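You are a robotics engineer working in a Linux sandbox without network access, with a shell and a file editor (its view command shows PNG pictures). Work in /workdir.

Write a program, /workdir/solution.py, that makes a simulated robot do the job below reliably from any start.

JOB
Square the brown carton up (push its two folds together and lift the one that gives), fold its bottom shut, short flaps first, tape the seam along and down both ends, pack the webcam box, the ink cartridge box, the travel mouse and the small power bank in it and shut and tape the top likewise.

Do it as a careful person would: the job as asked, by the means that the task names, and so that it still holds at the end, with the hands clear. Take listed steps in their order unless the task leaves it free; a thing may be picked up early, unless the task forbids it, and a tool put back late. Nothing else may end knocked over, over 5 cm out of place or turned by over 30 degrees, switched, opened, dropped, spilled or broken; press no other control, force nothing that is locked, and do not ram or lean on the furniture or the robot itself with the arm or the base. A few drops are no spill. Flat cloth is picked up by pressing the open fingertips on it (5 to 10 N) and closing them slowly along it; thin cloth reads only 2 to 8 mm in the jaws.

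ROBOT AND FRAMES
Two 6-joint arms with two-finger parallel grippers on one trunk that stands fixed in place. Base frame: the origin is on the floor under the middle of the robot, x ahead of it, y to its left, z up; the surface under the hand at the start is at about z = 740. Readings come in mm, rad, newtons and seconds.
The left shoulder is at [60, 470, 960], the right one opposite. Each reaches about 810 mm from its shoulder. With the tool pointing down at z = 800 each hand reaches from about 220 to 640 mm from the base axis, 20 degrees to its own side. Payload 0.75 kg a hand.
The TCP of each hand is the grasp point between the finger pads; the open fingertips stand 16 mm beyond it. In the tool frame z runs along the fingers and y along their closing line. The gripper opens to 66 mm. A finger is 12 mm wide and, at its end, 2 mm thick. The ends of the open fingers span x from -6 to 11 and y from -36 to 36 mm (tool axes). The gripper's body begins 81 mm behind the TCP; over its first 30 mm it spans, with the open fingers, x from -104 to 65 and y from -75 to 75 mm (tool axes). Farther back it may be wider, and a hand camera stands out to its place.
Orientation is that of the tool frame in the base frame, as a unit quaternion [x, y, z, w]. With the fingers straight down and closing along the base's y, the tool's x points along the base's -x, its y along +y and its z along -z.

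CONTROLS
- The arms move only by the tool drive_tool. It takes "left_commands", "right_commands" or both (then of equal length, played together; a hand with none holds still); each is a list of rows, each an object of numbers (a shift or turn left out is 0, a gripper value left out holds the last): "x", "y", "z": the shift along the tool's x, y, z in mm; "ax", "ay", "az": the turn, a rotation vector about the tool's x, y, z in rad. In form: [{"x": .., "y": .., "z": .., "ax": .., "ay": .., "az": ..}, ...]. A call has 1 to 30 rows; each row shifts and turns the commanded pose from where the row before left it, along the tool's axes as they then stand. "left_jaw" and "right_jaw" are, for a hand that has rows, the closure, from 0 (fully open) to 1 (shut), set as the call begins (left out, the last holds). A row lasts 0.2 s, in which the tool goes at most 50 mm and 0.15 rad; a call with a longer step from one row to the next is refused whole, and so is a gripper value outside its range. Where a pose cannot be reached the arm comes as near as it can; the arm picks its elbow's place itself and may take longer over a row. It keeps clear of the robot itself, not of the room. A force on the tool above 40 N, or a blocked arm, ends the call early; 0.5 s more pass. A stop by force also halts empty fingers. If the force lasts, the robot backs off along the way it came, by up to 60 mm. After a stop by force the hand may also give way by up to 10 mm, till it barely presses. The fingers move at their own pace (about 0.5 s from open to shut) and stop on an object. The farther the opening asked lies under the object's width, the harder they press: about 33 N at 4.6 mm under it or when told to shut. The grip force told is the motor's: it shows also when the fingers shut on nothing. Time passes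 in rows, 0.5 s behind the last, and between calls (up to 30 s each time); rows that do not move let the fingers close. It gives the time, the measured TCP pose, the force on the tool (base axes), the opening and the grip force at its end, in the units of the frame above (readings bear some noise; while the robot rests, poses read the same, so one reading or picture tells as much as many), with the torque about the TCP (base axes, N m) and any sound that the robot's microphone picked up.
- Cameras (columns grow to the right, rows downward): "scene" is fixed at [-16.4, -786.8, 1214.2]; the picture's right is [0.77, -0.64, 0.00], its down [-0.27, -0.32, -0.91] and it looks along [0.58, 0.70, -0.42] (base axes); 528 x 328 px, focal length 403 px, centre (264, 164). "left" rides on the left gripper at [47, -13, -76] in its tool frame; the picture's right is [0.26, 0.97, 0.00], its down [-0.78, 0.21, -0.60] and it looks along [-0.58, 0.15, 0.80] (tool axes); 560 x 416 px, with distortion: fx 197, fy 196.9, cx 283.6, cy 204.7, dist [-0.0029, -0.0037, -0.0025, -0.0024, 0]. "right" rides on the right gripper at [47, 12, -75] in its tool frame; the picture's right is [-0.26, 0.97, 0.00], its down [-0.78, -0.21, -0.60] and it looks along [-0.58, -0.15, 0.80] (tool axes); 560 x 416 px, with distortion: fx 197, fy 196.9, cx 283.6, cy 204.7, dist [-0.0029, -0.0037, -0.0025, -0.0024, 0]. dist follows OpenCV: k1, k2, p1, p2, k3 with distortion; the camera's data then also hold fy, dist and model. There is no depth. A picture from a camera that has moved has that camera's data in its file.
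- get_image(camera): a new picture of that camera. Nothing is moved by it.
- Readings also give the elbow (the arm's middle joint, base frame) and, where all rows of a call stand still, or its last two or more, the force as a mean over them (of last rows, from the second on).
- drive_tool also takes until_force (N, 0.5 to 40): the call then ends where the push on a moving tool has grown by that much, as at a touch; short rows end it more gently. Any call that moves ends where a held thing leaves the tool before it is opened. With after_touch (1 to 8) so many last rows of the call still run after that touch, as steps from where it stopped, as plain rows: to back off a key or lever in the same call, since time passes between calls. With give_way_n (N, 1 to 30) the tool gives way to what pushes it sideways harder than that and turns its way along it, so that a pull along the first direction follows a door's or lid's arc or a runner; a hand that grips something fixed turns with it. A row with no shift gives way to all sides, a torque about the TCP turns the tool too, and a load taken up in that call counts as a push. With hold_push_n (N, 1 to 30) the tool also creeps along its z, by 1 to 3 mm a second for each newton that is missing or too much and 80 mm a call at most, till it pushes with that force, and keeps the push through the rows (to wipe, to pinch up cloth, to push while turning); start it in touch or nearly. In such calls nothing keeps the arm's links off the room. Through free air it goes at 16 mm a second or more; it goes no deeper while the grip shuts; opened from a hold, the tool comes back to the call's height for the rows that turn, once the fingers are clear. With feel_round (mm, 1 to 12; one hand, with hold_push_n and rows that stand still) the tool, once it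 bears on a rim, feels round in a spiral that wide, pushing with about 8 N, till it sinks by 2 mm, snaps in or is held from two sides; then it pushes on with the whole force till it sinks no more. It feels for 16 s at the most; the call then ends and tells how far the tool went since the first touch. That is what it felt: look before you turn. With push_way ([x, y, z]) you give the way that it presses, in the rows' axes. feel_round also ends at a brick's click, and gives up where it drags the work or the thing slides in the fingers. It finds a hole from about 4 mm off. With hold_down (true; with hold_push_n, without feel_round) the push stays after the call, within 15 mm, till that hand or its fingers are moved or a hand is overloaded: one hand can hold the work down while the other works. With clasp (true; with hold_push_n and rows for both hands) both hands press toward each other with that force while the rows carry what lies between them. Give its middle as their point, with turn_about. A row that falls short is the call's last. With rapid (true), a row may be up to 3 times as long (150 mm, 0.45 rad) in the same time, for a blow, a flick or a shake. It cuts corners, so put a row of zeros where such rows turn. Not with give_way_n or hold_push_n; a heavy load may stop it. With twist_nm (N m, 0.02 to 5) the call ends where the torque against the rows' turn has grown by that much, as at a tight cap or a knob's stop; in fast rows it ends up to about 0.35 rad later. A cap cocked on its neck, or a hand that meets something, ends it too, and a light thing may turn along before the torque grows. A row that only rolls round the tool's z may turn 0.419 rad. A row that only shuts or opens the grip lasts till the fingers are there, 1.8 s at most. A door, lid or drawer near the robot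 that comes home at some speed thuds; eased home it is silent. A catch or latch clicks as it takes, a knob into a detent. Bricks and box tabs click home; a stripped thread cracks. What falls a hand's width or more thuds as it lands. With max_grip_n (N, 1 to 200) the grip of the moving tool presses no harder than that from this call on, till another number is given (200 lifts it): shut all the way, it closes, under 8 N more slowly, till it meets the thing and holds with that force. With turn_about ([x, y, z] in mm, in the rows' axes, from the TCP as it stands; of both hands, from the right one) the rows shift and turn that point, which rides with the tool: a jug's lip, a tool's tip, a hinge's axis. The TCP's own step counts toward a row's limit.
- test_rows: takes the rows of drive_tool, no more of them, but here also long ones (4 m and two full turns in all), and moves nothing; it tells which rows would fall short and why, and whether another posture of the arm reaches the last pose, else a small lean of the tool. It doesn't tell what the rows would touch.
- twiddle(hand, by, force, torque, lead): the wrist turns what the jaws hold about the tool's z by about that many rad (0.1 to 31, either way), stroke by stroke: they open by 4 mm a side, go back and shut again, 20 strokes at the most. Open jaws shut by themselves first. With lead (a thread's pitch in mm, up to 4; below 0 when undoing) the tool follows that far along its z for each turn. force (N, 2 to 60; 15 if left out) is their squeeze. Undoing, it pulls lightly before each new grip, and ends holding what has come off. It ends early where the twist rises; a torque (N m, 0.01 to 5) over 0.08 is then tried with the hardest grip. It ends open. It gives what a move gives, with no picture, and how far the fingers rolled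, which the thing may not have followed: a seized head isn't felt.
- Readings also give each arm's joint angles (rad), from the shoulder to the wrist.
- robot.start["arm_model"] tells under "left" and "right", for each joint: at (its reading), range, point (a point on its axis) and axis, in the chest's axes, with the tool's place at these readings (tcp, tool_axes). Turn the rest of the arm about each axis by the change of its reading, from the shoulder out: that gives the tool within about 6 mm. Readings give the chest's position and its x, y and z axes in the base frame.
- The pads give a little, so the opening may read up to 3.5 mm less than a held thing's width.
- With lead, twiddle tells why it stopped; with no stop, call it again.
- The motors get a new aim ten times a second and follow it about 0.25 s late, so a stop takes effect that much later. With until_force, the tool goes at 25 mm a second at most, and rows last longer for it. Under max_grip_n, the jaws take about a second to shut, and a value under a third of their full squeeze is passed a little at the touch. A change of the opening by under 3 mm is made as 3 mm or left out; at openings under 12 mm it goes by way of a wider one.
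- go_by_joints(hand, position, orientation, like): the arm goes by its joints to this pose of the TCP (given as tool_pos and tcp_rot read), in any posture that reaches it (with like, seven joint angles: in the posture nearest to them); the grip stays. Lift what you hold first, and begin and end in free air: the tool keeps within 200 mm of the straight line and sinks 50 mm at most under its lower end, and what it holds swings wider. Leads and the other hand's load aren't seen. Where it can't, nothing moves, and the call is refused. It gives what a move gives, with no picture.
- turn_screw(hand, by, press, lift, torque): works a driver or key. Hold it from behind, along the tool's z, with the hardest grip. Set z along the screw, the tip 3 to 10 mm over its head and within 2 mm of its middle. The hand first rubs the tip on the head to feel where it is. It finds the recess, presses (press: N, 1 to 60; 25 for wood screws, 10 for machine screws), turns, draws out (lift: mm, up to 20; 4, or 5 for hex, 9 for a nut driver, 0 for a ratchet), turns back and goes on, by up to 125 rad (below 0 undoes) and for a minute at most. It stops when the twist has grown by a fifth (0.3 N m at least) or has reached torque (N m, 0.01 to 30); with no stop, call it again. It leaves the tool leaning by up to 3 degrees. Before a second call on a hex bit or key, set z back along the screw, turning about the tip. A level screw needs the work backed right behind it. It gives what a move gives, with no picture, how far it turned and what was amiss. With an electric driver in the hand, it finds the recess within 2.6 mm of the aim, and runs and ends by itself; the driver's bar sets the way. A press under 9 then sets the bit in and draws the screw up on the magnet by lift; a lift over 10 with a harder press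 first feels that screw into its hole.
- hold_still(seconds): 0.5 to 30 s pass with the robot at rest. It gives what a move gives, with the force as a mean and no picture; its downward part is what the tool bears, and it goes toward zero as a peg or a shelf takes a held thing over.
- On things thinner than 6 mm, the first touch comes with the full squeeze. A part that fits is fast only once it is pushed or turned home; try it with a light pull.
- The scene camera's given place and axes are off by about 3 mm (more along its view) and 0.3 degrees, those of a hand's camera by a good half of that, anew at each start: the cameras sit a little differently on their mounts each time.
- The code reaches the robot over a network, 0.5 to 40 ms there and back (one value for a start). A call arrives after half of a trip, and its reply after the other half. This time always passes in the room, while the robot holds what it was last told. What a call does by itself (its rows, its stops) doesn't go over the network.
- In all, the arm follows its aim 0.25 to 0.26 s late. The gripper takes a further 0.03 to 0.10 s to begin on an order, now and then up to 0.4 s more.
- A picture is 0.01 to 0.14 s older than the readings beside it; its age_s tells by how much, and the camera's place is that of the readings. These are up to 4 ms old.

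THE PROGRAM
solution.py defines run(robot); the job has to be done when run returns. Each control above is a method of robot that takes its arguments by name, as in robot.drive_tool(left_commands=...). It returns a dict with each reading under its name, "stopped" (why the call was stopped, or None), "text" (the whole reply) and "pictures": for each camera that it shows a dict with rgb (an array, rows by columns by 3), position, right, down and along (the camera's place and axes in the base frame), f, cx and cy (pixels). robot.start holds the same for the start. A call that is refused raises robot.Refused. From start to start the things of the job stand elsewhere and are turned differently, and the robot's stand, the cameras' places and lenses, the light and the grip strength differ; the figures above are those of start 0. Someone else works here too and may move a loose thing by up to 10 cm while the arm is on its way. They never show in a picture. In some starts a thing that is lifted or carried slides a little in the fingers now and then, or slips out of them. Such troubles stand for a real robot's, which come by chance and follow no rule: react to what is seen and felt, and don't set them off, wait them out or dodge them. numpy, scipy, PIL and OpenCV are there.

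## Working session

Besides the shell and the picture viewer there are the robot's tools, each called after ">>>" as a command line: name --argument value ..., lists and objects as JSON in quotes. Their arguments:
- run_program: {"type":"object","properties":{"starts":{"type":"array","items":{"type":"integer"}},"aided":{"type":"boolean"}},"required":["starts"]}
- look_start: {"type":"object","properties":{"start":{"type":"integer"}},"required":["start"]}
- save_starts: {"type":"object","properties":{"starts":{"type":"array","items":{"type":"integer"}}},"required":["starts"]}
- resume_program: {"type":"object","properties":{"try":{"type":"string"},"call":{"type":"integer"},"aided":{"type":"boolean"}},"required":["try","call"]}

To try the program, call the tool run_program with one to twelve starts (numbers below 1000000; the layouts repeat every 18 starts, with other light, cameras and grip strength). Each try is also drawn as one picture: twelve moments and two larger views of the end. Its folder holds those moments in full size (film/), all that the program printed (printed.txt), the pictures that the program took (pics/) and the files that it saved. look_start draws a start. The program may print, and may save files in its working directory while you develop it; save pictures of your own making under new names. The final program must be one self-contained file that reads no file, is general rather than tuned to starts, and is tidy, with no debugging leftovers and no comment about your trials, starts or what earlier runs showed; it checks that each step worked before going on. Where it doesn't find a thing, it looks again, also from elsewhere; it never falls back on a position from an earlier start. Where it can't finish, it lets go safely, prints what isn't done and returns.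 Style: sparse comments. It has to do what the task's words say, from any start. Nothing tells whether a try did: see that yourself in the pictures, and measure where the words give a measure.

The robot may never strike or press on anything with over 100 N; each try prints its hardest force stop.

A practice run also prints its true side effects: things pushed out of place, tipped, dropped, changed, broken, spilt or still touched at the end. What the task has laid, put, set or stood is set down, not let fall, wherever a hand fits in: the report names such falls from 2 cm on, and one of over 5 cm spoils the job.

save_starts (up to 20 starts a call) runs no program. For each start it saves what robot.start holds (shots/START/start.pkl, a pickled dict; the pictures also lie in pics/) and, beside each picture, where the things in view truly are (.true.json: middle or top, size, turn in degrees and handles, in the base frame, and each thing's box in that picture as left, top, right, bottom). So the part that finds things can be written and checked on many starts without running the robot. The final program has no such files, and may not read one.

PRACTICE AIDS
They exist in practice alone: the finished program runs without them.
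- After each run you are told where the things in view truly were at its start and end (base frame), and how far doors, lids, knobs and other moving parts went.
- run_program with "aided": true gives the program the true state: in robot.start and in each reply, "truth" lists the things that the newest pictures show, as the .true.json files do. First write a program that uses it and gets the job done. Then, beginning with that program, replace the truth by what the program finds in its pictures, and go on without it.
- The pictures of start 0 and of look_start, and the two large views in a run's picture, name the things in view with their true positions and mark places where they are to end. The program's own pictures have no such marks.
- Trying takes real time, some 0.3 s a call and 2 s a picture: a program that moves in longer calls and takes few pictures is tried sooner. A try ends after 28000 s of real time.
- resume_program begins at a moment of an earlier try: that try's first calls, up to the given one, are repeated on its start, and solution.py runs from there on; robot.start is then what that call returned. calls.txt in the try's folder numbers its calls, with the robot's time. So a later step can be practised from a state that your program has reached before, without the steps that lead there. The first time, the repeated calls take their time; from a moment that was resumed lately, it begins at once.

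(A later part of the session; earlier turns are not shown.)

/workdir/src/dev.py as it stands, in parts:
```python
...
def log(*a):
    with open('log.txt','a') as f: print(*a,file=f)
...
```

>>> run_program --starts '[36,38,39,41,43,45,47,49]' --aided true

```text
start 36: the program ran to its end; ended at 1358 s after 1031 calls; force stops 0; side effects: spares carton back top is still touched; spares carton front top is still touched; spares gun is still touched; picture: runs/075_start36/film.png
truly, at the start (base frame, mm): brown carton middle [432.0, -212.0, 742.0], turned -89.0 degrees; webcam box middle [571.0, 35.0, 765.0], turned 45.0 degrees; brown carton inside top [387.0, -213.0, 818.0], turned -89.0 degrees; ink cartridge box middle [605.0, 148.0, 764.0], turned -34.0 degrees; travel mouse middle [428.0, -31.0, 756.0], turned 2.0 degrees; small power bank middle [442.0, 138.0, 751.0], turned -98.0 degrees; brown carton back wall middle [435.0, -361.0, 751.0], turned to 178.0 degrees (shut 90.0, open 0.0); brown carton back bottom flap middle [346.0, -363.0, 751.0], turned to 0.0 degrees (shut 90.0, open 0.0); brown carton front bottom flap middle [343.0, -213.0, 742.0], turned to 0.0 degrees (shut 90.0, open 0.0); brown carton left wall middle [431.0, -176.0, 748.0], turned to 2.0 degrees (shut 90.0, open 0.0); brown carton left bottom flap middle [346.0, -178.0, 748.0], turned to 0.0 degrees (shut 90.0, open 0.0); brown carton back top flap middle [524.0, -359.0, 751.0], turned to 0.0 degrees (shut 90.0, open 0.0); brown carton front top flap middle [520.0, -210.0, 742.0], turned to 0.0 degrees (shut 90.0, open 0.0); brown carton left top flap middle [516.0, -175.0, 748.0], turned to 0.0 degrees (shut 90.0, open 0.0); blue tape gun middle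 [489.0, -558.0, 769.0], turned -1.0 degrees; leaflet middle [805.0, -189.0, 873.0], turned -94.0 degrees
truly, at the end (base frame, mm): brown carton middle [422.0, 29.0, 792.0], turned -31.0 degrees; travel mouse middle [428.0, -86.0, 814.0], turned -34.0 degrees; brown carton left top flap middle [321.0, 1.0, 839.0], turned to 90.0 degrees (shut 90.0, open 0.0); brown carton front top flap middle [402.0, -4.0, 843.0], turned to 90.3 degrees (shut 90.0, open 0.0); brown carton back top flap middle [364.0, -71.0, 843.0], turned to 89.9 degrees (shut 90.0, open 0.0); blue tape gun middle [538.0, -134.0, 942.0], turned -167.0 degrees; brown carton left wall middle [288.0, 20.0, 792.0], turned to 89.0 degrees (shut 90.0, open 0.0); brown carton back wall middle [345.0, -104.0, 792.0], turned to 91.1 degrees (shut 90.0, open 0.0); brown carton right top flap middle [446.0, -76.0, 839.0], turned to 90.0 degrees (shut 90.0, open 0.0); brown carton right wall middle [479.0, -96.0, 792.0], turned to 89.0 degrees (shut 90.0, open 0.0); leaflet middle [805.0, -189.0, 873.0], turned -94.0 degrees
truly, parts that move: brown carton back wall turns from 90 (shut) to 0 (open) degrees: 178 at the start, 45 to 178 on the way, 91.1 at the end; brown carton back bottom flap turns from 90 (shut) to 0 (open) degrees: 0 at the start, -12.6 to 90.4 on the way, 90 at the end; brown carton front bottom flap turns from 90 (shut) to 0 (open) degrees: 0 at the start, -3 to 90.4 on the way, 90.1 at the end; brown carton left wall turns from 90 (shut) to 0 (open) degrees: 2 at the start, 2 to 135 on the way, 89 at the end; brown carton left bottom flap turns from 90 (shut) to 0 (open) degrees: 0 at the start, 0 to 150.6 on the way, 89.8 at the end; brown carton back top flap turns from 90 (shut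) to 0 (open) degrees: 0 at the start, -11.2 to 90.4 on the way, 89.9 at the end; brown carton front top flap turns from 90 (shut) to 0 (open) degrees: 0 at the start, -0.9 to 90.4 on the way, 90.3 at the end; brown carton left top flap turns from 90 (shut) to 0 (open) degrees: 0 at the start, 0 to 146 on the way, 90 at the end
Setback: the tape has torn
Setback: the tape has torn
Setback: the tape has torn
Setback: the tape has torn

start 38: the program ran to its end; ended at 1338 s after 975 calls; force stops 0; side effects: spares carton back top is still touched; spares carton front top is still touched; spares gun is still touched; picture: runs/075_start38/film.png
truly, at the start (base frame, mm): webcam box middle [545.0, 75.0, 765.0], turned -62.0 degrees; brown carton inside top [436.0, -98.0, 818.0], turned -105.0 degrees; ink cartridge box middle [310.0, -6.0, 764.0], turned -108.0 degrees; travel mouse middle [412.0, 89.0, 756.0], turned -114.0 degrees; small power bank middle [632.0, 205.0, 751.0], turned 37.0 degrees; brown carton back bottom flap middle [354.0, -230.0, 751.0], turned to 0.0 degrees (shut 90.0, open 0.0); brown carton back wall middle [440.0, -254.0, 751.0], turned to 178.0 degrees (shut 90.0, open 0.0); brown carton right bottom flap middle [348.0, -265.0, 744.0], turned to -0.0 degrees (shut 90.0, open 0.0); brown carton front bottom flap middle [394.0, -86.0, 742.0], turned to 0.0 degrees (shut 90.0, open 0.0); brown carton right wall middle [430.0, -288.0, 744.0], turned to 2.0 degrees (shut 90.0, open 0.0); brown carton left bottom flap middle [407.0, -53.0, 748.0], turned to 0.0 degrees (shut 90.0, open 0.0); brown carton left wall middle [489.0, -76.0, 748.0], turned to 2.0 degrees (shut 90.0, open 0.0); brown carton back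 top flap middle [525.0, -278.0, 751.0], turned to 0.0 degrees (shut 90.0, open 0.0); brown carton right top flap middle [512.0, -310.0, 744.0], turned to -0.0 degrees (shut 90.0, open 0.0); brown carton front top flap middle [565.0, -133.0, 742.0], turned to 0.0 degrees (shut 90.0, open 0.0); brown carton left top flap middle [571.0, -98.0, 748.0], turned to 0.0 degrees (shut 90.0, open 0.0)
truly, at the end (base frame, mm): brown carton middle [413.0, 45.0, 792.0], turned -29.0 degrees; travel mouse middle [422.0, -72.0, 814.0], turned 148.0 degrees; brown carton left top flap middle [313.0, 13.0, 839.0], turned to 90.2 degrees (shut 90.0, open 0.0); brown carton front top flap middle [394.0, 11.0, 843.0], turned to 90.3 degrees (shut 90.0, open 0.0); brown carton back top flap middle [360.0, -58.0, 843.0], turned to 90.0 degrees (shut 90.0, open 0.0); blue tape gun middle [538.0, -113.0, 933.0], turned 177.0 degrees; brown carton left wall middle [279.0, 31.0, 792.0], turned to 88.6 degrees (shut 90.0, open 0.0); brown carton back wall middle [341.0, -91.0, 792.0], turned to 91.4 degrees (shut 90.0, open 0.0); brown carton right top flap middle [441.0, -60.0, 839.0], turned to 90.0 degrees (shut 90.0, open 0.0); brown carton back bottom flap middle [360.0, -58.0, 742.0], turned to 90.0 degrees (shut 90.0, open 0.0); brown carton right wall middle [475.0, -77.0, 792.0], turned to 88.6 degrees (shut 90.0, open 0.0); leaflet middle [786.0, -167.0, 873.0], turned -80.0 degrees
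truly, parts that move: brown carton back bottom flap turns from 90 (shut) to 0 (open) degrees: 0 at the start, -12.6 to 90.4 on the way, 90 at the end; brown carton back wall turns from 90 (shut) to 0 (open) degrees: 178 at the start, 45 to 178 on the way, 91.4 at the end; brown carton right bottom flap turns from 90 (shut) to 0 (open) degrees: -0 at the start, -0 to 151.5 on the way, 89.7 at the end; brown carton front bottom flap turns from 90 (shut) to 0 (open) degrees: 0 at the start, -1.6 to 90.4 on the way, 90 at the end; brown carton right wall turns from 90 (shut) to 0 (open) degrees: 2 at the start, 2 to 135 on the way, 88.6 at the end; brown carton left bottom flap turns from 90 (shut) to 0 (open) degrees: 0 at the start, 0 to 149.2 on the way, 89.7 at the end; brown carton left wall turns from 90 (shut) to 0 (open) degrees: 2 at the start, 2 to 135 on the way, 88.6 at the end; brown carton back top flap turns from 90 (shut) to 0 (open) degrees: 0 at the start, -12.3 to 90.4 on the way, 90 at the end
Setback: the tape has torn
Setback: the tape has torn
Setback: the tape has torn
Setback: the tape has torn

start 39: the program ran to its end; ended at 433 s after 291 calls; force stops 0; side effects: none; picture: runs/075_start39/film.png
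truly, at the start (base frame, mm): webcam box middle [380.0, -76.0, 765.0], turned 39.0 degrees; brown carton inside top [402.0, -325.0, 818.0], turned -68.0 degrees; ink cartridge box middle [496.0, 39.0, 764.0], turned 60.0 degrees; travel mouse middle [546.0, -101.0, 756.0], turned -38.0 degrees; small power bank middle [367.0, 50.0, 751.0], turned -72.0 degrees; folded red t-shirt middle [520.0, 420.0, 771.0], turned -89.0 degrees; folded cream t-shirt middle [523.0, 424.0, 750.0], turned -91.0 degrees; brown carton back bottom flap middle [416.0, -481.0, 751.0], turned to 0.0 degrees (shut 90.0, open 0.0); brown carton front bottom flap middle [361.0, -342.0, 742.0], turned to 0.0 degrees (shut 90.0, open 0.0); brown carton right bottom flap middle [433.0, -512.0, 744.0], turned to -0.0 degrees (shut 90.0, open 0.0); brown carton left bottom flap middle [351.0, -308.0, 748.0], turned to 0.0 degrees (shut 90.0, open 0.0); brown carton back wall middle [499.0, -448.0, 751.0], turned to 178.0 degrees (shut 90.0, open 0.0); brown carton right wall middle [512.0, -481.0, 744.0], turned to 2.0 degrees (shut 90.0, open 0.0); brown carton left wall middle [430.0, -276.0, 748.0], turned to 2.0 degrees (shut 90.0, open 0.0); brown carton back top flap middle [581.0, -416.0, 751.0], turned to 0.0 degrees (shut 90.0, open 0.0); brown carton right top flap middle [591.0, -450.0, 744.0], turned to -0.0 degrees (shut 90.0, open 0.0)
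truly, at the end (base frame, mm): brown carton middle [378.0, -144.0, 866.0], turned -34.0 degrees; webcam box middle [347.0, 448.0, 765.0], turned -90.0 degrees; brown carton inside top [421.0, -80.0, 911.0], turned -34.0 degrees; ink cartridge box middle [525.0, 270.0, 764.0], turned 116.0 degrees; travel mouse middle [651.0, 271.0, 756.0], turned 50.0 degrees; small power bank middle [396.0, 316.0, 751.0], turned -65.0 degrees; brown carton front bottom flap middle [377.0, -144.0, 955.0], turned to -0.9 degrees (shut 90.0, open 0.0); brown carton back bottom flap middle [470.0, -20.0, 955.0], turned to -1.3 degrees (shut 90.0, open 0.0); brown carton left bottom flap middle [362.0, -42.0, 909.0], turned to 96.6 degrees (shut 90.0, open 0.0); brown carton left wall middle [331.0, -19.0, 866.0], turned to 87.4 degrees (shut 90.0, open 0.0); brown carton right bottom flap middle [486.0, -123.0, 908.0], turned to 97.7 degrees (shut 90.0, open 0.0); brown carton back wall middle [470.0, -20.0, 866.0], turned to 92.6 degrees (shut 90.0, open 0.0); brown carton right wall middle [516.0, -145.0, 866.0], turned to 87.4 degrees (shut 90.0, open 0.0); brown carton front top flap middle [378.0, -143.0, 778.0], turned to 0.9 degrees (shut 90.0, open 0.0); brown carton left top flap middle [331.0, -19.0, 782.0], turned to 0.0 degrees (shut 90.0, open 0.0); brown carton back top flap middle [469.0, -21.0, 778.0], turned to 0.7 degrees (shut 90.0, open 0.0)
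truly, parts that move: brown carton back bottom flap turns from 90 (shut) to 0 (open) degrees: 0 at the start, -10.5 to 0 on the way, -1.3 at the end; brown carton front bottom flap turns from 90 (shut) to 0 (open) degrees: 0 at the start, -0.9 to 0.2 on the way, -0.9 at the end; brown carton right bottom flap turns from 90 (shut) to 0 (open) degrees: -0 at the start, -0 to 151.9 on the way, 97.7 at the end; brown carton left bottom flap turns from 90 (shut) to 0 (open) degrees: 0 at the start, 0 to 149.8 on the way, 96.6 at the end; brown carton back wall turns from 90 (shut) to 0 (open) degrees: 178 at the start, 45 to 178 on the way, 92.6 at the end; brown carton right wall turns from 90 (shut) to 0 (open) degrees: 2 at the start, 2 to 135 on the way, 87.4 at the end; brown carton left wall turns from 90 (shut) to 0 (open) degrees: 2 at the start, 2 to 135 on the way, 87.4 at the end; brown carton back top flap turns from 90 (shut) to 0 (open) degrees: 0 at the start, 0 to 3 on the way, 0.7 at the end
Setback: a pose was out of reach
Setback: a pose was out of reach
Setback: a pose was out of reach
Setback: a pose is out of reach

start 41: the program ran to its end; ended at 950 s after 712 calls; force stops 0; side effects: none; picture: runs/075_start41/film.png
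truly, at the start (base frame, mm): brown carton middle [429.0, -121.0, 742.0], turned -125.0 degrees; webcam box middle [457.0, 139.0, 765.0], turned -104.0 degrees; brown carton inside top [392.0, -95.0, 818.0], turned -125.0 degrees; ink cartridge box middle [392.0, 235.0, 764.0], turned -160.0 degrees; travel mouse middle [282.0, 93.0, 756.0], turned 174.0 degrees; small power bank middle [296.0, 213.0, 751.0], turned -91.0 degrees; brown carton left wall middle [449.0, -92.0, 748.0], turned to 2.0 degrees (shut 90.0, open 0.0); brown carton back wall middle [342.0, -243.0, 751.0], turned to 178.0 degrees (shut 90.0, open 0.0); brown carton front bottom flap middle [356.0, -70.0, 742.0], turned to 0.0 degrees (shut 90.0, open 0.0); brown carton left bottom flap middle [380.0, -43.0, 748.0], turned to 0.0 degrees (shut 90.0, open 0.0); brown carton back bottom flap middle [270.0, -192.0, 751.0], turned to 0.0 degrees (shut 90.0, open 0.0); brown carton front top flap middle [501.0, -172.0, 742.0], turned to 0.0 degrees (shut 90.0, open 0.0); brown carton left top flap middle [518.0, -141.0, 748.0], turned to 0.0 degrees (shut 90.0, open 0.0); brown carton back top flap middle [415.0, -295.0, 751.0], turned to 0.0 degrees (shut 90.0, open 0.0); brown carton right bottom flap middle [253.0, -223.0, 744.0], turned to -0.0 degrees (shut 90.0, open 0.0); leaflet middle [695.0, -103.0, 873.0], turned -104.0 degrees
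truly, at the end (base frame, mm): brown carton middle [415.0, 43.0, 792.0], turned -33.0 degrees; blue tape gun middle [424.0, -487.0, 769.0], turned 24.0 degrees; brown carton left top flap middle [314.0, 18.0, 839.0], turned to 90.0 degrees (shut 90.0, open 0.0); brown carton left wall middle [281.0, 37.0, 792.0], turned to 87.8 degrees (shut 90.0, open 0.0); brown carton front top flap middle [394.0, 11.0, 843.0], turned to 90.3 degrees (shut 90.0, open 0.0); black power plug middle [467.0, -709.0, 746.0], turned -90.0 degrees; black power lead middle [372.0, -740.0, 743.0]; brown carton back top flap middle [357.0, -57.0, 843.0], turned to 90.3 degrees (shut 90.0, open 0.0); black power plug middle [467.0, -771.0, 746.0], turned -90.0 degrees; brown carton back wall middle [337.0, -89.0, 792.0], turned to 92.2 degrees (shut 90.0, open 0.0); yellow network plug middle [468.0, -839.0, 746.0], turned -90.0 degrees
truly, parts that move: brown carton left wall turns from 90 (shut) to 0 (open) degrees: 2 at the start, 2 to 135 on the way, 87.8 at the end; brown carton back wall turns from 90 (shut) to 0 (open) degrees: 178 at the start, 45 to 178 on the way, 92.2 at the end; brown carton front bottom flap turns from 90 (shut) to 0 (open) degrees: 0 at the start, -0.2 to 90.4 on the way, 90.1 at the end; brown carton left bottom flap turns from 90 (shut) to 0 (open) degrees: 0 at the start, 0 to 150.7 on the way, 89.8 at the end; brown carton back bottom flap turns from 90 (shut) to 0 (open) degrees: 0 at the start, -12.7 to 90.4 on the way, 90.1 at the end; brown carton front top flap turns from 90 (shut) to 0 (open) degrees: 0 at the start, -0.7 to 90.4 on the way, 90.3 at the end; brown carton left top flap turns from 90 (shut) to 0 (open) degrees: 0 at the start, 0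 to 148.7 on the way, 90 at the end; brown carton back top flap turns from 90 (shut) to 0 (open) degrees: 0 at the start, -12.9 to 90.4 on the way, 90.3 at the end
Setback: stopped in row 7 (left hand): the held thing left the tool; the commanded pose is now the measured one
Setback: the tape gun is not seen in the hand

start 43: the program ran to its end; ended at 1133 s after 850 calls; force stops 0; side effects: spares carton front top is still touched; spares gun is still touched; picture: runs/075_start43/film.png
truly, at the start (base frame, mm): brown carton middle [470.0, -44.0, 742.0], turned -96.0 degrees; webcam box middle [548.0, 160.0, 765.0], turned -37.0 degrees; brown carton inside top [425.0, -39.0, 818.0], turned -96.0 degrees; ink cartridge box middle [430.0, 163.0, 764.0], turned -134.0 degrees; travel mouse middle [310.0, 121.0, 756.0], turned -16.0 degrees; small power bank middle [394.0, 287.0, 751.0], turned 59.0 degrees; brown carton front bottom flap middle [381.0, -35.0, 742.0], turned to 0.0 degrees (shut 90.0, open 0.0); brown carton left bottom flap middle [389.0, 0.0, 748.0], turned to 0.0 degrees (shut 90.0, open 0.0); brown carton back bottom flap middle [366.0, -184.0, 751.0], turned to 0.0 degrees (shut 90.0, open 0.0); brown carton left wall middle [473.0, -9.0, 748.0], turned to 2.0 degrees (shut 90.0, open 0.0); brown carton back wall middle [454.0, -193.0, 751.0], turned to 178.0 degrees (shut 90.0, open 0.0); brown carton left top flap middle [558.0, -18.0, 748.0], turned to 0.0 degrees (shut 90.0, open 0.0); brown carton front top flap middle [558.0, -53.0, 742.0], turned to 0.0 degrees (shut 90.0, open 0.0); brown carton back top flap middle [542.0, -203.0, 751.0], turned to 0.0 degrees (shut 90.0, open 0.0); folded red t-shirt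 middle [470.0, 670.0, 771.0], turned -89.0 degrees
truly, at the end (base frame, mm): brown carton middle [416.0, 43.0, 792.0], turned -31.0 degrees; brown carton front top flap middle [396.0, 11.0, 843.0], turned to 90.3 degrees (shut 90.0, open 0.0); brown carton back top flap middle [358.0, -56.0, 843.0], turned to 90.3 degrees (shut 90.0, open 0.0); brown carton left top flap middle [314.0, 16.0, 839.0], turned to 90.2 degrees (shut 90.0, open 0.0); brown carton right top flap middle [439.0, -62.0, 839.0], turned to 90.0 degrees (shut 90.0, open 0.0); blue tape gun middle [132.0, 116.0, 906.0], turned -28.0 degrees; brown carton back wall middle [338.0, -89.0, 792.0], turned to 91.1 degrees (shut 90.0, open 0.0); brown carton left wall middle [281.0, 35.0, 792.0], turned to 88.9 degrees (shut 90.0, open 0.0); leaflet middle [823.0, -51.0, 873.0], turned -91.0 degrees
truly, parts that move: brown carton front bottom flap turns from 90 (shut) to 0 (open) degrees: 0 at the start, -2.3 to 90.4 on the way, 90 at the end; brown carton left bottom flap turns from 90 (shut) to 0 (open) degrees: 0 at the start, 0 to 150.2 on the way, 89.7 at the end; brown carton back bottom flap turns from 90 (shut) to 0 (open) degrees: 0 at the start, -10.4 to 90.4 on the way, 90 at the end; brown carton left wall turns from 90 (shut) to 0 (open) degrees: 2 at the start, 2 to 135 on the way, 88.9 at the end; brown carton back wall turns from 90 (shut) to 0 (open) degrees: 178 at the start, 45 to 178 on the way, 91.1 at the end; brown carton left top flap turns from 90 (shut) to 0 (open) degrees: 0 at the start, 0 to 151.3 on the way, 90.2 at the end; brown carton front top flap turns from 90 (shut) to 0 (open) degrees: 0 at the start, -1.7 to 90.4 on the way, 90.3 at the end; brown carton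 back top flap turns from 90 (shut) to 0 (open) degrees: 0 at the start, -12.6 to 90.3 on the way, 90.3 at the end
Setback: stopped in row 6 (left hand): the held thing left the tool; the commanded pose is now the measured one
Setback: stopped in row 7 (left hand): the held thing left the tool; the commanded pose is now the measured one
Setback: the tape has torn
Setback: the tape has torn

start 45: the program ran to its end; ended at 1336 s after 1017 calls; force stops 0; side effects: spares carton back top is still touched; spares carton front top is still touched; spares gun is still touched; picture: runs/075_start45/film.png
truly, at the start (base frame, mm): brown carton middle [445.0, -115.0, 742.0], turned -84.0 degrees; webcam box middle [624.0, 112.0, 765.0], turned 43.0 degrees; brown carton inside top [401.0, -119.0, 818.0], turned -84.0 degrees; ink cartridge box middle [500.0, 212.0, 764.0], turned -132.0 degrees; travel mouse middle [437.0, 47.0, 756.0], turned -103.0 degrees; small power bank middle [329.0, 204.0, 751.0], turned 124.0 degrees; brown carton left bottom flap middle [357.0, -89.0, 748.0], turned to 0.0 degrees (shut 90.0, open 0.0); brown carton front bottom flap middle [357.0, -124.0, 742.0], turned to 0.0 degrees (shut 90.0, open 0.0); brown carton back bottom flap middle [373.0, -273.0, 751.0], turned to 0.0 degrees (shut 90.0, open 0.0); brown carton left wall middle [442.0, -80.0, 748.0], turned to 2.0 degrees (shut 90.0, open 0.0); brown carton back wall middle [461.0, -264.0, 751.0], turned to 178.0 degrees (shut 90.0, open 0.0); brown carton left top flap middle [526.0, -71.0, 748.0], turned to 0.0 degrees (shut 90.0, open 0.0); brown carton front top flap middle [534.0, -105.0, 742.0], turned to 0.0 degrees (shut 90.0, open 0.0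); brown carton back top flap middle [550.0, -254.0, 751.0], turned to 0.0 degrees (shut 90.0, open 0.0)
truly, at the end (base frame, mm): brown carton middle [408.0, 44.0, 792.0], turned -31.0 degrees; travel mouse middle [409.0, -69.0, 814.0], turned -32.0 degrees; brown carton left top flap middle [306.0, 16.0, 839.0], turned to 89.7 degrees (shut 90.0, open 0.0); brown carton front top flap middle [389.0, 12.0, 843.0], turned to 90.0 degrees (shut 90.0, open 0.0); brown carton back top flap middle [351.0, -56.0, 844.0], turned to 88.2 degrees (shut 90.0, open 0.0); blue tape gun middle [533.0, -109.0, 947.0], turned 174.0 degrees; brown carton left wall middle [273.0, 35.0, 792.0], turned to 89.3 degrees (shut 90.0, open 0.0); brown carton back wall middle [331.0, -88.0, 792.0], turned to 90.7 degrees (shut 90.0, open 0.0); brown carton right top flap middle [433.0, -60.0, 839.0], turned to 89.7 degrees (shut 90.0, open 0.0); brown carton right wall middle [466.0, -79.0, 792.0], turned to 89.3 degrees (shut 90.0, open 0.0); leaflet middle [827.0, -210.0, 873.0], turned -90.0 degrees
truly, parts that move: brown carton left bottom flap turns from 90 (shut) to 0 (open) degrees: 0 at the start, 0 to 151.2 on the way, 89.7 at the end; brown carton front bottom flap turns from 90 (shut) to 0 (open) degrees: 0 at the start, -3.2 to 90.4 on the way, 90 at the end; brown carton back bottom flap turns from 90 (shut) to 0 (open) degrees: 0 at the start, -12.4 to 90.4 on the way, 90 at the end; brown carton left wall turns from 90 (shut) to 0 (open) degrees: 2 at the start, 2 to 135 on the way, 89.3 at the end; brown carton back wall turns from 90 (shut) to 0 (open) degrees: 178 at the start, 45 to 178 on the way, 90.7 at the end; brown carton left top flap turns from 90 (shut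) to 0 (open) degrees: 0 at the start, 0 to 149.6 on the way, 89.7 at the end; brown carton front top flap turns from 90 (shut) to 0 (open) degrees: 0 at the start, -0.8 to 90.4 on the way, 90 at the end; brown carton back top flap turns from 90 (shut) to 0 (open) degrees: 0 at the start, -11.7 to 90.3 on the way, 88.2 at the end
Setback: the tape has torn
Setback: the tape has torn
Setback: the tape has torn
Setback: the tape has torn

start 47: the program ran to its end; ended at 215 s after 148 calls; force stops 0; side effects: none; picture: runs/075_start47/film.png
truly, at the start (base frame, mm): webcam box middle [513.0, 82.0, 765.0], turned 99.0 degrees; brown carton inside top [369.0, -209.0, 818.0], turned -118.0 degrees; ink cartridge box middle [487.0, -62.0, 764.0], turned -168.0 degrees; travel mouse middle [402.0, 33.0, 756.0], turned -136.0 degrees; small power bank middle [303.0, 89.0, 751.0], turned 99.0 degrees; brown carton front top flap middle [487.0, -272.0, 742.0], turned to 0.0 degrees (shut 90.0, open 0.0); brown carton left top flap middle [500.0, -239.0, 748.0], turned to 0.0 degrees (shut 90.0, open 0.0); brown carton back top flap middle [416.0, -404.0, 751.0], turned to 0.0 degrees (shut 90.0, open 0.0); brown carton back wall middle [338.0, -362.0, 751.0], turned to 178.0 degrees (shut 90.0, open 0.0); brown carton left wall middle [424.0, -199.0, 748.0], turned to 2.0 degrees (shut 90.0, open 0.0); brown carton front bottom flap middle [330.0, -188.0, 742.0], turned to 0.0 degrees (shut 90.0, open 0.0); brown carton left bottom flap middle [349.0, -159.0, 748.0], turned to 0.0 degrees (shut 90.0, open 0.0); brown carton back bottom flap middle [259.0, -321.0, 751.0], turned to 0.0 degrees (shut 90.0, open 0.0); blue tape gun middle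 [439.0, -557.0, 769.0], turned -4.0 degrees; leaflet middle [776.0, -202.0, 873.0], turned -89.0 degrees
truly, at the end (base frame, mm): webcam box middle [528.0, 297.0, 765.0], turned 90.0 degrees; brown carton inside top [361.0, -93.0, 818.0], turned -114.0 degrees; ink cartridge box middle [597.0, 188.0, 764.0], turned 179.0 degrees; travel mouse middle [337.0, 301.0, 756.0], turned 0.0 degrees; small power bank middle [432.0, 299.0, 751.0], turned -90.0 degrees; brown carton left wall middle [416.0, -79.0, 748.0], turned to 2.0 degrees (shut 90.0, open 0.0); brown carton left bottom flap middle [338.0, -44.0, 748.0], turned to 0.0 degrees (shut 90.0, open 0.0); brown carton front bottom flap middle [320.0, -75.0, 742.0], turned to 0.1 degrees (shut 90.0, open 0.0); brown carton left top flap middle [493.0, -114.0, 748.0], turned to 0.0 degrees (shut 90.0, open 0.0); brown carton front top flap middle [483.0, -147.0, 742.0], turned to 0.1 degrees (shut 90.0, open 0.0); brown carton back wall middle [341.0, -248.0, 751.0], turned to 178.0 degrees (shut 90.0, open 0.0); brown carton back bottom flap middle [259.0, -212.0, 751.0], turned to 0.0 degrees (shut 90.0, open 0.0); brown carton back top flap middle [422.0, -284.0, 751.0], turned to 0.0 degrees (shut 90.0, open 0.0); leaflet middle [776.0, -202.0, 873.0], turned -89.0 degrees
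truly, parts that move: brown carton front top flap turns from 90 (shut) to 0 (open) degrees: 0 at the start, 0 to 0.1 on the way, 0.1 at the end; brown carton left top flap turns from 90 (shut) to 0 (open) degrees: 0 at the start, 0 to 0 on the way, 0 at the end; brown carton back top flap turns from 90 (shut) to 0 (open) degrees: 0 at the start, 0 to 0 on the way, 0 at the end; brown carton back wall turns from 90 (shut) to 0 (open) degrees: 178 at the start, 178 to 178 on the way, 178 at the end; brown carton left wall turns from 90 (shut) to 0 (open) degrees: 2 at the start, 2 to 2 on the way, 2 at the end; brown carton front bottom flap turns from 90 (shut) to 0 (open) degrees: 0 at the start, 0 to 0.1 on the way, 0.1 at the end; brown carton left bottom flap turns from 90 (shut) to 0 (open) degrees: 0 at the start, 0 to 0 on the way, 0 at the end; brown carton back bottom flap turns from 90 (shut) to 0 (open) degrees: 0 at the start, 0 to 0 on the way, 0 at the end
Setback: a pose was out of reach
Setback: a pose was out of reach
Setback: a pose was out of reach
Setback: a pose was out of reach

start 49: the program ran to its end; ended at 1227 s after 947 calls; force stops 0; side effects: spares carton back top is still touched; spares carton front top is still touched; spares gun is still touched; picture: runs/075_start49/film.png
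truly, at the start (base frame, mm): brown carton middle [501.0, -37.0, 742.0], turned -84.0 degrees; webcam box middle [617.0, 174.0, 765.0], turned -30.0 degrees; brown carton inside top [457.0, -42.0, 818.0], turned -84.0 degrees; ink cartridge box middle [528.0, 272.0, 764.0], turned 177.0 degrees; travel mouse middle [496.0, 129.0, 756.0], turned 72.0 degrees; small power bank middle [341.0, 312.0, 751.0], turned 120.0 degrees; brown carton left bottom flap middle [413.0, -12.0, 748.0], turned to 0.0 degrees (shut 90.0, open 0.0); brown carton front bottom flap middle [413.0, -47.0, 742.0], turned to 0.0 degrees (shut 90.0, open 0.0); brown carton back bottom flap middle [429.0, -196.0, 751.0], turned to 0.0 degrees (shut 90.0, open 0.0); brown carton right bottom flap middle [437.0, -231.0, 744.0], turned to -0.0 degrees (shut 90.0, open 0.0); brown carton left wall middle [497.0, -2.0, 748.0], turned to 2.0 degrees (shut 90.0, open 0.0); brown carton back wall middle [518.0, -186.0, 751.0], turned to 178.0 degrees (shut 90.0, open 0.0); brown carton right wall middle [522.0, -221.0, 744.0], turned to 2.0 degrees (shut 90.0, open 0.0); brown carton left top flap middle [581.0, 7.0, 748.0], turned to 0.0 degrees (shut 90.0, open 0.0); brown carton front top flap middle [589.0, -27.0, 742.0], turned to 0.0 degrees (shut 90.0, open 0.0); brown carton back top flap middle [606.0, -176.0, 751.0], turned to 0.0 degrees (shut 90.0, open 0.0)
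truly, at the end (base frame, mm): brown carton middle [410.0, 48.0, 792.0], turned -32.0 degrees; travel mouse middle [404.0, -65.0, 814.0], turned 145.0 degrees; brown carton left top flap middle [308.0, 22.0, 839.0], turned to 89.9 degrees (shut 90.0, open 0.0); brown carton front top flap middle [390.0, 15.0, 843.0], turned to 90.2 degrees (shut 90.0, open 0.0); brown carton back top flap middle [351.0, -52.0, 843.0], turned to 90.0 degrees (shut 90.0, open 0.0); blue tape gun middle [523.0, -124.0, 939.0], turned 166.0 degrees; brown carton left wall middle [276.0, 42.0, 792.0], turned to 88.8 degrees (shut 90.0, open 0.0); brown carton back wall middle [330.0, -84.0, 792.0], turned to 91.2 degrees (shut 90.0, open 0.0); brown carton right top flap middle [432.0, -58.0, 839.0], turned to 89.8 degrees (shut 90.0, open 0.0); brown carton back bottom flap middle [351.0, -52.0, 742.0], turned to 90.0 degrees (shut 90.0, open 0.0); brown carton right wall middle [465.0, -78.0, 792.0], turned to 88.8 degrees (shut 90.0, open 0.0); leaflet middle [827.0, -110.0, 873.0], turned -90.0 degrees
truly, parts that move: brown carton left bottom flap turns from 90 (shut) to 0 (open) degrees: 0 at the start, 0 to 150.3 on the way, 89.7 at the end; brown carton front bottom flap turns from 90 (shut) to 0 (open) degrees: 0 at the start, -6.8 to 90.4 on the way, 90 at the end; brown carton back bottom flap turns from 90 (shut) to 0 (open) degrees: 0 at the start, -11.8 to 90.4 on the way, 90 at the end; brown carton right bottom flap turns from 90 (shut) to 0 (open) degrees: -0 at the start, -0.1 to 152.8 on the way, 89.7 at the end; brown carton left wall turns from 90 (shut) to 0 (open) degrees: 2 at the start, 2 to 135 on the way, 88.8 at the end; brown carton back wall turns from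 90 (shut) to 0 (open) degrees: 178 at the start, 45 to 178 on the way, 91.2 at the end; brown carton right wall turns from 90 (shut) to 0 (open) degrees: 2 at the start, 2 to 135 on the way, 88.8 at the end; brown carton left top flap turns from 90 (shut) to 0 (open) degrees: 0 at the start, 0 to 150.1 on the way, 89.9 at the end
Setback: the tape has torn
Setback: the tape has torn
Setback: the tape has torn
Setback: the tape has torn
```

```bash
cd /workdir; cat > dev/s.sh <<'EOF'
#!/bin/bash
for f in /workdir/runs/$1*/log.txt; do echo "#### $(basename $(dirname $f))"; grep -E '^==|SETBACK|BAD|!!|FAILED|DONE|GAVE|^end|Error|packed|tape ' $f | sed 's/ cpu [0-9.]*//; s/ tilt 0//; s/ lo \[.*//; s/  */ /g; s/, /,/g; s/ clock [0-9.]*//; s/ real [0-9]*//' | awk '/^==/{printf " [%s %s]",$2,$4;next}{printf "\n%s",substr($0,1,170)}'; echo; done
EOF
chmod +x dev/s.sh; dev/s.sh 075
```

```text
#### 075_start36
 [survey 0] [clear 29] [square 94] [stand 141] [close 159] [seal 267]
 !! 336 445.2 ['heard: snap']
 BAD err [-0.4 3.8 0.1] 0.2 true [388. -85.9 866.4] yaw -31.7 sh 92 up [90,90,90,90]
 353 478s tape [1] [tip 357] [stand2 378] [pack 395]
 435 597s packed ink ca True ([-15.0,-19.0,26.0],0)
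 459 634s packed webcam True ([56.0,-23.0,30.0],0)
 483 669s packed travel True ([54.0,-19.0,72.0],0)
 514 715s packed small True ([-8.0,-17.0,61.0],0) [close2 514]
 BAD err [2.3 2.1 0.1] 0.1 true [385.7 -34. 792.3] yaw -29.4 sh 88 up [90,90,90,90] [seal2 635]
 !! 668 873.8 ['heard: rip,snap,rip']
 668 874s SETBACK the tape has torn @ shut:1762 seal:1951 seal:1715 tape_far_end:1634
 !! 672 877.0 ['heard: snap']
 BAD err [1.2 3.3 0. ] 0.3 true [384.3 -33. 792.3] yaw -29.4 sh 88 up [88,88,53,52]
 BAD err [-0.2 6.2 0. ] 1.0 true [384.3 -33. 792.3] yaw -29.4 sh 88 up [90,90,53,90] [seal2 727]
 !! 757 994.4 ['heard: rip,snap,rip,snap,rip']
 757 994s SETBACK the tape has torn @ shut:1762 seal:1951 seal:1715 tape_far_end:1634
 !! 761 997.6 ['heard: snap']
 BAD err [0.8 3.5 0. ] -0.1 true [383.5 -33.5 792.2] yaw -29.9 sh 88 up [88,88,53,52]
 BAD err [-0.2 5.6 0. ] 0.8 true [384. -33.5 792.2] yaw -29.9 sh 89 up [90,90,53,90] [seal2 815]
 !! 845 1113.4 ['heard: rip,snap,rip']
 845 1113s SETBACK the tape has torn @ shut:1762 seal:1951 seal:1715 tape_far_end:1634
 !! 849 1116.7 ['heard: snap']
 BAD err [ 1.7 2.6 -0. ] 0.2 true [382.5 -33.3 792.3] yaw -30.4 sh 89 up [88,88,53,52]
 BAD err [0.3 4.5 0. ] 0.5 true [382.5 -33.3 792.3] yaw -30.4 sh 89 up [90,90,90,52]
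 BAD err [ 1. 5.5 -0. ] 0.1 true [382.5 -33.7 792.3] yaw -30.0 sh 90 up [90,90,53,90] [seal2 903]
 !! 935 1235.0 ['heard: snap,rip']
 935 1235s SETBACK the tape has torn @ shut:1762 seal:1951 seal:1715 tape_far_end:1635
 !! 941 1244.4 ['heard: snap']
 BAD err [1.4 2.8 0. ] 0.5 true [382. -34.5 792.2] yaw -30.9 sh 89 up [88,88,53,52]
 BAD err [-0.8 5.5 -0. ] -0.1 true [382.8 -35. 792.3] yaw -30.8 sh 89 up [90,90,53,90] [seal2 998]
 !! 1028 1358.0 ['heard: rip,snap,rip']
 1028 1358s SETBACK the tape has torn @ shut:1762 seal:1951 seal:1715 tape_far_end:1634
end call 1031
#### 075_start38
 [survey 0] [clear 29] [square 110] [stand 152] [close 171]
 BAD err [-0. -1. 0.] -0.1 true [386.5 -70.5 866.5] yaw -32.1 sh 93 up [98,99,-1,-2] [seal 261]
 !! 306 434.3 ['heard: rip,rip']
 !! 328 462.9 ['heard: snap']
 BAD err [-2.2 -0.1 0. ] -0.8 true [388.2 -69.2 866.5] yaw -32.4 sh 92 up [90,90,90,90]
 346 498s tape [1] [tip 350] [stand2 371] [pack 387]
 411 594s packed ink ca True ([-15.0,-20.0,26.0],0)
 436 634s packed webcam True ([50.0,-20.0,30.0],0)
 462 673s packed travel True ([51.0,-22.0,72.0],0)
 486 710s packed small True ([-9.0,-20.0,61.0],0) [close2 486]
 BAD err [ 0.7 -2.2 0.1] 0.0 true [376.2 -24.1 792.3] yaw -32.4 sh 88 up [90,90,90,90] [seal2 584]
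 !! 612 842.0 ['heard: rip,snap,rip']
 612 842s SETBACK the tape has torn @ shut:1762 seal:1951 seal:1715 tape_far_end:1634
 !! 616 845.3 ['heard: snap']
 BAD err [ 0. -1.5 0. ] -0.7 true [373.9 -21.9 792.3] yaw -32.1 sh 88 up [90,88,53,53]
 BAD err [-0.8 -0.7 0. ] -1.1 true [374.1 -21.9 792.3] yaw -32.2 sh 88 up [90,90,90,52] [seal2 672]
 !! 701 963.4 ['heard: rip,rip']
 !! 702 964.8 ['heard: snap,rip']
 702 965s SETBACK the tape has torn @ shut:1762 seal:1951 seal:1715 tape_far_end:1635
 !! 708 974.2 ['heard: snap']
 BAD err [ 0.4 -1.7 0. ] 0.1 true [372.9 -21.4 792.3] yaw -32.8 sh 88 up [90,90,90,52]
 BAD err [ 1.4 -2.3 -0. ] -1.5 true [372.9 -22.4 792.3] yaw -33.0 sh 88 up [90,90,90,90] [seal2 761]
 !! 787 1081.9 ['heard: rip,rip,snap,rip']
 787 1082s SETBACK the tape has torn @ shut:1762 seal:1951 seal:1715 tape_far_end:1634
 !! 791 1085.2 ['heard: snap']
 BAD err [ 0.2 -1.3 0. ] -0.6 true [372.4 -22.4 792.3] yaw -33.2 sh 88 up [90,90,90,52]
 BAD err [ 0.6 1.5 -0. ] 0.4 true [372.9 -22.4 792.3] yaw -33.0 sh 88 up [90,90,53,90] [seal2 845]
 !! 874 1202.4 ['heard: snap,rip']
 874 1202s SETBACK the tape has torn @ shut:1762 seal:1951 seal:1715 tape_far_end:1635
 !! 880 1211.9 ['heard: snap']
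 BAD err [ 1.3 -0.9 0.1] -0.9 true [376.6 -23.1 792.3] yaw -28.9 sh 89 up [90,90,90,90] [seal2 944]
 !! 972 1338.3 ['heard: rip,snap,rip']
 972 1338s SETBACK the tape has torn @ shut:1762 seal:1951 seal:1715 tape_far_end:1634
end call 975
#### 075_start39
 [survey 0] [clear 29] [square 139]
 !! 146 250.1 ['right hand out of reach,approached as far as the arm can: row 15 (row 15: the arm would meet the ot']
 146 250s SETBACK a pose was out of reach @ square_up:1275 drag:1204
 BAD err [ 23.8 -186.3 -0.2] -6.4 true [ 445.1 -196.1 746.5] yaw -62.3 tilt 1 sh 2 up [0,0,0,0] [stand 194] [close 212]
 BAD err [ 1.4 -3.9 0.1] -0.5 true [423.7 -81.9 866.4] yaw -34.1 sh 93 up [97,98,-1,-1]
 !! 258 395.6 ['left hand out of reach,approached as far as the arm can: row 2 (row 2: joint 2 at its end (1 is at ']
 258 396s SETBACK a pose was out of reach @ shut:1761 close:1482 close_empty:1443 recentre:973 slide:960 settle:311
 !! 262 396.9 ['left hand out of reach,approached as far as the arm can: row 3 (row 3: joint 2 at its end (1 is at ']
 !! 271 415.2 ['left hand out of reach,approached as far as the arm can: row 1 (row 1: joint 2 at its end (1 is at ']
 271 415s SETBACK a pose was out of reach @ shut:1761 close:1474 recentre:973 slide:960 settle:311
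 !! 275 416.2 ['left hand out of reach,approached as far as the arm can: row 1 (row 1: joint 2 at its end (1 is at ']
 280 424s SETBACK a pose is out of reach @ shut:1761 close:1474 recentre:973 slide:958 travel:906 travel:344 swing:325
 288 430s SETBACK a pose is out of reach @ shut:1761 close:1474 recentre:973 slide:958 travel:906 travel:344 swing:325
end call 291
#### 075_start41
 [survey 0] [clear 29] [square 103]
 BAD err [-1.7 8.3 -1.2] 0.6 true [402.4 -11.1 818.5] yaw -92.7 sh 88 up [0,0,0,0] [stand 145] [close 163]
 BAD err [-2.1 -0.9 0.1] -0.3 true [382. -78.2 866.4] yaw -31.6 sh 92 up [90,90,90,90] [seal 265]
 !! 303 410.8 ['heard: rip,rip']
 !! 329 446.0 ['heard: snap']
 BAD err [-3.1 0. 0. ] 0.5 true [391.7 -75. 866.4] yaw -29.6 sh 92 up [90,90,90,90]
 347 482s tape [1] [tip 351] [stand2 371] [pack 387]
 426 595s packed ink ca True ([-10.0,-13.0,26.0],0)
 !! 442 615.1 stopped in row 7 (left hand): the held thing left the tool; the commanded pose is now the []
 442 615s SETBACK stopped in row 7 (left hand): the held thing left the tool; the commanded pose i @ pack:1174 stow:1144 pick:1082
 475 666s packed webcam True ([54.0,-23.0,30.0],0)
 500 703s packed travel True ([55.0,-18.0,72.0],0)
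 525 739s packed small True ([-9.0,-19.0,61.0],0) [close2 525]
 BAD err [-4. -1.8 -0.1] 1.1 true [375. -22. 792.5] yaw -32.6 sh 88 up [90,90,53,90] [seal2 621]
 !! 653 871.0 ['heard: snap']
 !! 664 885.1 ['heard: rip,rip']
 683 905s SETBACK the tape gun is not seen in the hand @ shut:1762 seal:1951 seal:1717 tape_near_end:1676 sight:1574 see_gun_in_hand:1921 see_gun_in_hand:1555
 !! 689 917.0 ['heard: snap']
 BAD err [-4.1 1.7 0.2] 0.2 true [375.7 -23. 792.3] yaw -32.5 sh 88 up [90,90,90,90]
 704 944s tape [1] [tidy 708]
DONE [375.1 -22.5 792.5] yaw -32.7 sh 88 up [90,90,90,90]
end call 712
#### 075_start43
 [survey 0] [clear 29] [square 103] [stand 146] [close 164]
 BAD err [0.3 1.5 0.1] -0.8 true [383.2 -76.9 866.4] yaw -31.1 sh 93 up [97,98,-1,-2] [seal 265]
 !! 327 447.9 ['heard: snap']
 BAD err [-0.6 -0.8 0. ] -0.3 true [391.4 -77.4 866.4] yaw -29.6 sh 91 up [90,90,90,90]
 344 480s tape [1] [tip 348] [stand2 369] [pack 385]
 409 574s packed ink ca True ([-17.0,-17.0,26.0],0)
 435 614s packed webcam True ([49.0,-25.0,30.0],0)
 !! 451 635.1 stopped in row 6 (left hand): the held thing left the tool; the commanded pose is now the []
 451 635s SETBACK stopped in row 6 (left hand): the held thing left the tool; the commanded pose i @ pack:1174 stow:1144 pick:1082
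 !! 473 662.4 stopped in row 7 (left hand): the held thing left the tool; the commanded pose is now the []
 473 662s SETBACK stopped in row 7 (left hand): the held thing left the tool; the commanded pose i @ pack:1174 stow:1144 pick:1082
 505 707s packed travel True ([52.0,-21.0,72.0],0)
 529 744s packed small True ([-10.0,-19.0,61.0],0) [close2 529] [seal2 620]
 !! 647 869.6 ['heard: rip,rip']
 !! 648 871.0 ['heard: snap,rip']
 648 871s SETBACK the tape has torn @ shut:1762 seal:1951 seal:1715 tape_far_end:1635
 !! 654 880.6 ['heard: snap']
 BAD err [ 1.3 -2. 0.1] 0.2 true [378. -19. 792.2] yaw -30.0 sh 89 up [90,88,53,52]
 BAD err [ 1.6 2.3 -0. ] 0.3 true [378.2 -19. 792.3] yaw -30.1 sh 89 up [90,90,53,90] [seal2 706]
 !! 733 983.7 ['heard: rip,rip']
 !! 734 985.0 ['heard: snap,rip']
 734 985s SETBACK the tape has torn @ shut:1762 seal:1951 seal:1715 tape_far_end:1635
 !! 740 994.7 ['heard: snap']
 BAD err [ 0.8 -0.5 0. ] -0.0 true [376. -19.5 792.2] yaw -30.9 sh 89 up [90,88,53,52]
 BAD err [ 1.8 2.6 -0. ] -0.1 true [376. -19.2 792.3] yaw -30.7 sh 89 up [90,90,53,90] [seal2 791]
 !! 820 1099.5 ['heard: snap']
 !! 832 1114.9 ['heard: rip,rip']
 !! 839 1124.3 ['heard: snap']
 !! 847 1132.6 ['right hand out of reach,approached as far as the arm can: row 1 (row 1: the arm would meet the robo']
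 847 1133s SETBACK a pose was out of reach @ shut:1762 seal:1951 seal:1717 tape_near_end:1674 hover:1616
end call 850
#### 075_start45
 [survey 0] [clear 29] [square 111] [stand 153] [close 171]
 BAD err [-2.3 1.8 0.1] 1.2 true [407. -92.2 866.4] yaw -31.8 sh 93 up [96,98,-1,-1] [seal 290]
 !! 352 468.8 ['heard: snap']
 BAD err [-4. 3.3 0.1] 0.9 true [382.1 -58.7 866.4] yaw -28.5 sh 91 up [90,90,90,90]
 371 505s tape [1] [tip 375] [stand2 396] [pack 412]
 436 597s packed ink ca True ([-16.0,-16.0,26.0],0)
 461 635s packed webcam True ([53.0,-20.0,30.0],0)
 486 672s packed travel True ([54.0,-22.0,72.0],0)
 511 708s packed small True ([-12.0,-19.0,61.0],0) [close2 511]
 BAD err [-2. 2.1 -0.1] -0.2 true [373. -21. 792.5] yaw -32.5 sh 89 up [91,90,90,-1]
 BAD err [-1.2 -0.4 0.2] 1.5 true [374.6 -22.4 792.3] yaw -32.7 sh 89 up [90,90,90,90] [seal2 614]
 !! 643 841.4 ['heard: snap,rip']
 643 841s SETBACK the tape has torn @ shut:1762 seal:1951 seal:1715 tape_far_end:1635
 !! 649 850.5 ['heard: snap']
 BAD err [-2.7 2.3 -0. ] 0.8 true [372.4 -20. 792.3] yaw -32.7 sh 89 up [89,88,53,52]
 BAD err [-4.1 3.5 -0. ] 0.6 true [372.4 -19.8 792.3] yaw -32.9 sh 89 up [90,90,90,52] [seal2 702]
 !! 732 960.1 ['heard: rip,snap,rip']
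 732 960s SETBACK the tape has torn @ shut:1762 seal:1951 seal:1715 tape_far_end:1634
 !! 736 963.3 ['heard: snap']
 BAD err [-1.6 2.1 0. ] 1.3 true [371.6 -21.5 792.3] yaw -33.5 sh 89 up [89,88,53,52]
 BAD err [-3.2 3.8 0. ] 0.5 true [371.6 -21.5 792.3] yaw -33.5 sh 89 up [90,90,90,52] [seal2 791]
 !! 822 1079.0 ['heard: rip,rip,snap,rip']
 822 1079s SETBACK the tape has torn @ shut:1762 seal:1951 seal:1715 tape_far_end:1634
 !! 826 1082.2 ['heard: snap']
 BAD err [-2.5 2.4 0. ] 1.0 true [369.4 -21.9 792.3] yaw -34.4 sh 89 up [89,88,53,52]
 BAD err [-2.7 2.7 0.1] 0.8 true [372.3 -21.4 792.3] yaw -29.6 sh 89 up [90,90,90,52] [seal2 893]
 !! 924 1216.0 ['heard: rip,snap,rip,snap,rip']
 924 1216s SETBACK the tape has torn @ shut:1762 seal:1951 seal:1715 tape_far_end:1634
 !! 928 1219.0 ['heard: snap']
 BAD err [-2.6 2.2 -0. ] 1.1 true [369.9 -20.5 792.3] yaw -30.4 sh 89 up [89,88,53,52] [seal2 984]
 !! 1014 1335.8 ['heard: rip,snap,rip']
 1014 1336s SETBACK the tape has torn @ shut:1762 seal:1951 seal:1715 tape_far_end:1634
end call 1017
#### 075_start47
 [survey 0] [clear 29] [square 114]
 !! 122 205.0 ['right hand out of reach,approached as far as the arm can: row 3 (row 3: the arm would meet the othe']
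 122 205s SETBACK a pose was out of reach @ square_up:1275 drag:1206
 !! 126 205.8 ['right hand out of reach,approached as far as the arm can: row 1 (row 1: the arm would meet the othe']
 !! 127 207.0 ['right hand out of reach,approached as far as the arm can: row 1 (row 1: the arm would meet the othe']
 127 207s SETBACK a pose was out of reach @ square_up:1271 watch:910 travel:906 travel:352
 !! 132 208.9 ['right hand out of reach,approached as far as the arm can: row 1 (row 1: the arm would meet the othe']
 !! 133 209.7 ['right hand out of reach,approached as far as the arm can: row 1 (row 1: the arm would meet the othe']
 133 210s SETBACK a pose was out of reach @ square_up:1271 watch:910 travel:906 travel:352
 !! 138 211.5 ['right hand out of reach,approached as far as the arm can: row 1 (row 1: the arm would meet the othe']
 !! 139 212.3 ['right hand out of reach,approached as far as the arm can: row 1 (row 1: the arm would meet the othe']
 139 212s SETBACK a pose was out of reach @ square_up:1271 watch:910 travel:906 travel:352
 !! 144 214.3 ['right hand out of reach,approached as far as the arm can: row 1 (row 1: the arm would meet the othe']
 !! 145 215.1 ['right hand out of reach,approached as far as the arm can: row 1 (row 1: the arm would meet the othe']
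 145 215s SETBACK a pose was out of reach @ square_up:1271 watch:910 travel:906 travel:352
end call 148
#### 075_start49
 [survey 0] [clear 29] [square 68] [stand 115] [close 133] [seal 244]
 !! 310 393.4 ['heard: snap']
 BAD err [-1.1 -5.3 0. ] -1.2 true [394.5 -64.2 866.5] yaw -25.9 sh 92 up [90,90,90,90]
 328 429s tape [1] [tip 332] [stand2 352] [pack 368]
 394 524s packed ink ca True ([-17.0,-20.0,26.0],0)
 419 561s packed webcam True ([49.0,-20.0,30.0],0)
 445 598s packed travel True ([50.0,-22.0,72.0],0)
 470 634s packed small True ([-15.0,-23.0,61.0],0) [close2 470] [seal2 578]
 !! 604 766.0 ['heard: rip,snap,rip']
 604 766s SETBACK the tape has torn @ shut:1762 seal:1951 seal:1715 tape_far_end:1634
 !! 608 769.2 ['heard: snap']
 BAD err [ 1.6 -5.9 0.1] -0.4 true [372.5 -15.8 792.3] yaw -31.5 sh 89 up [90,88,53,52]
 BAD err [ 1.1 -5.2 0. ] -0.4 true [372.4 -15.6 792.3] yaw -31.5 sh 89 up [90,90,90,52] [seal2 662]
 !! 690 882.8 ['heard: rip,snap,rip']
 690 883s SETBACK the tape has torn @ shut:1762 seal:1951 seal:1715 tape_far_end:1634
 !! 694 885.9 ['heard: snap']
 BAD err [ 1.5 -4.9 0. ] -0.7 true [371.9 -16.9 792.3] yaw -31.8 sh 89 up [90,88,53,52]
 BAD err [ 0.9 -4.3 0. ] -0.3 true [371.9 -16.9 792.3] yaw -31.8 sh 89 up [90,90,90,52] [seal2 748]
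 !! 773 996.3 ['heard: rip,snap,rip']
 773 996s SETBACK the tape has torn @ shut:1762 seal:1951 seal:1715 tape_far_end:1634
 !! 777 999.4 ['heard: snap']
 BAD err [ 2.5 -5.2 0. ] 0.3 true [370.6 -16.9 792.3] yaw -32.1 sh 89 up [90,90,90,52] [seal2 830]
 !! 855 1109.7 ['heard: snap,rip']
 855 1110s SETBACK the tape has torn @ shut:1762 seal:1951 seal:1715 tape_far_end:1635
 !! 861 1119.0 ['heard: snap'] [seal2 916]
 !! 944 1226.5 ['heard: rip,snap,rip']
 944 1226s SETBACK the tape has torn @ shut:1762 seal:1951 seal:1715 tape_far_end:1634
end call 947
```

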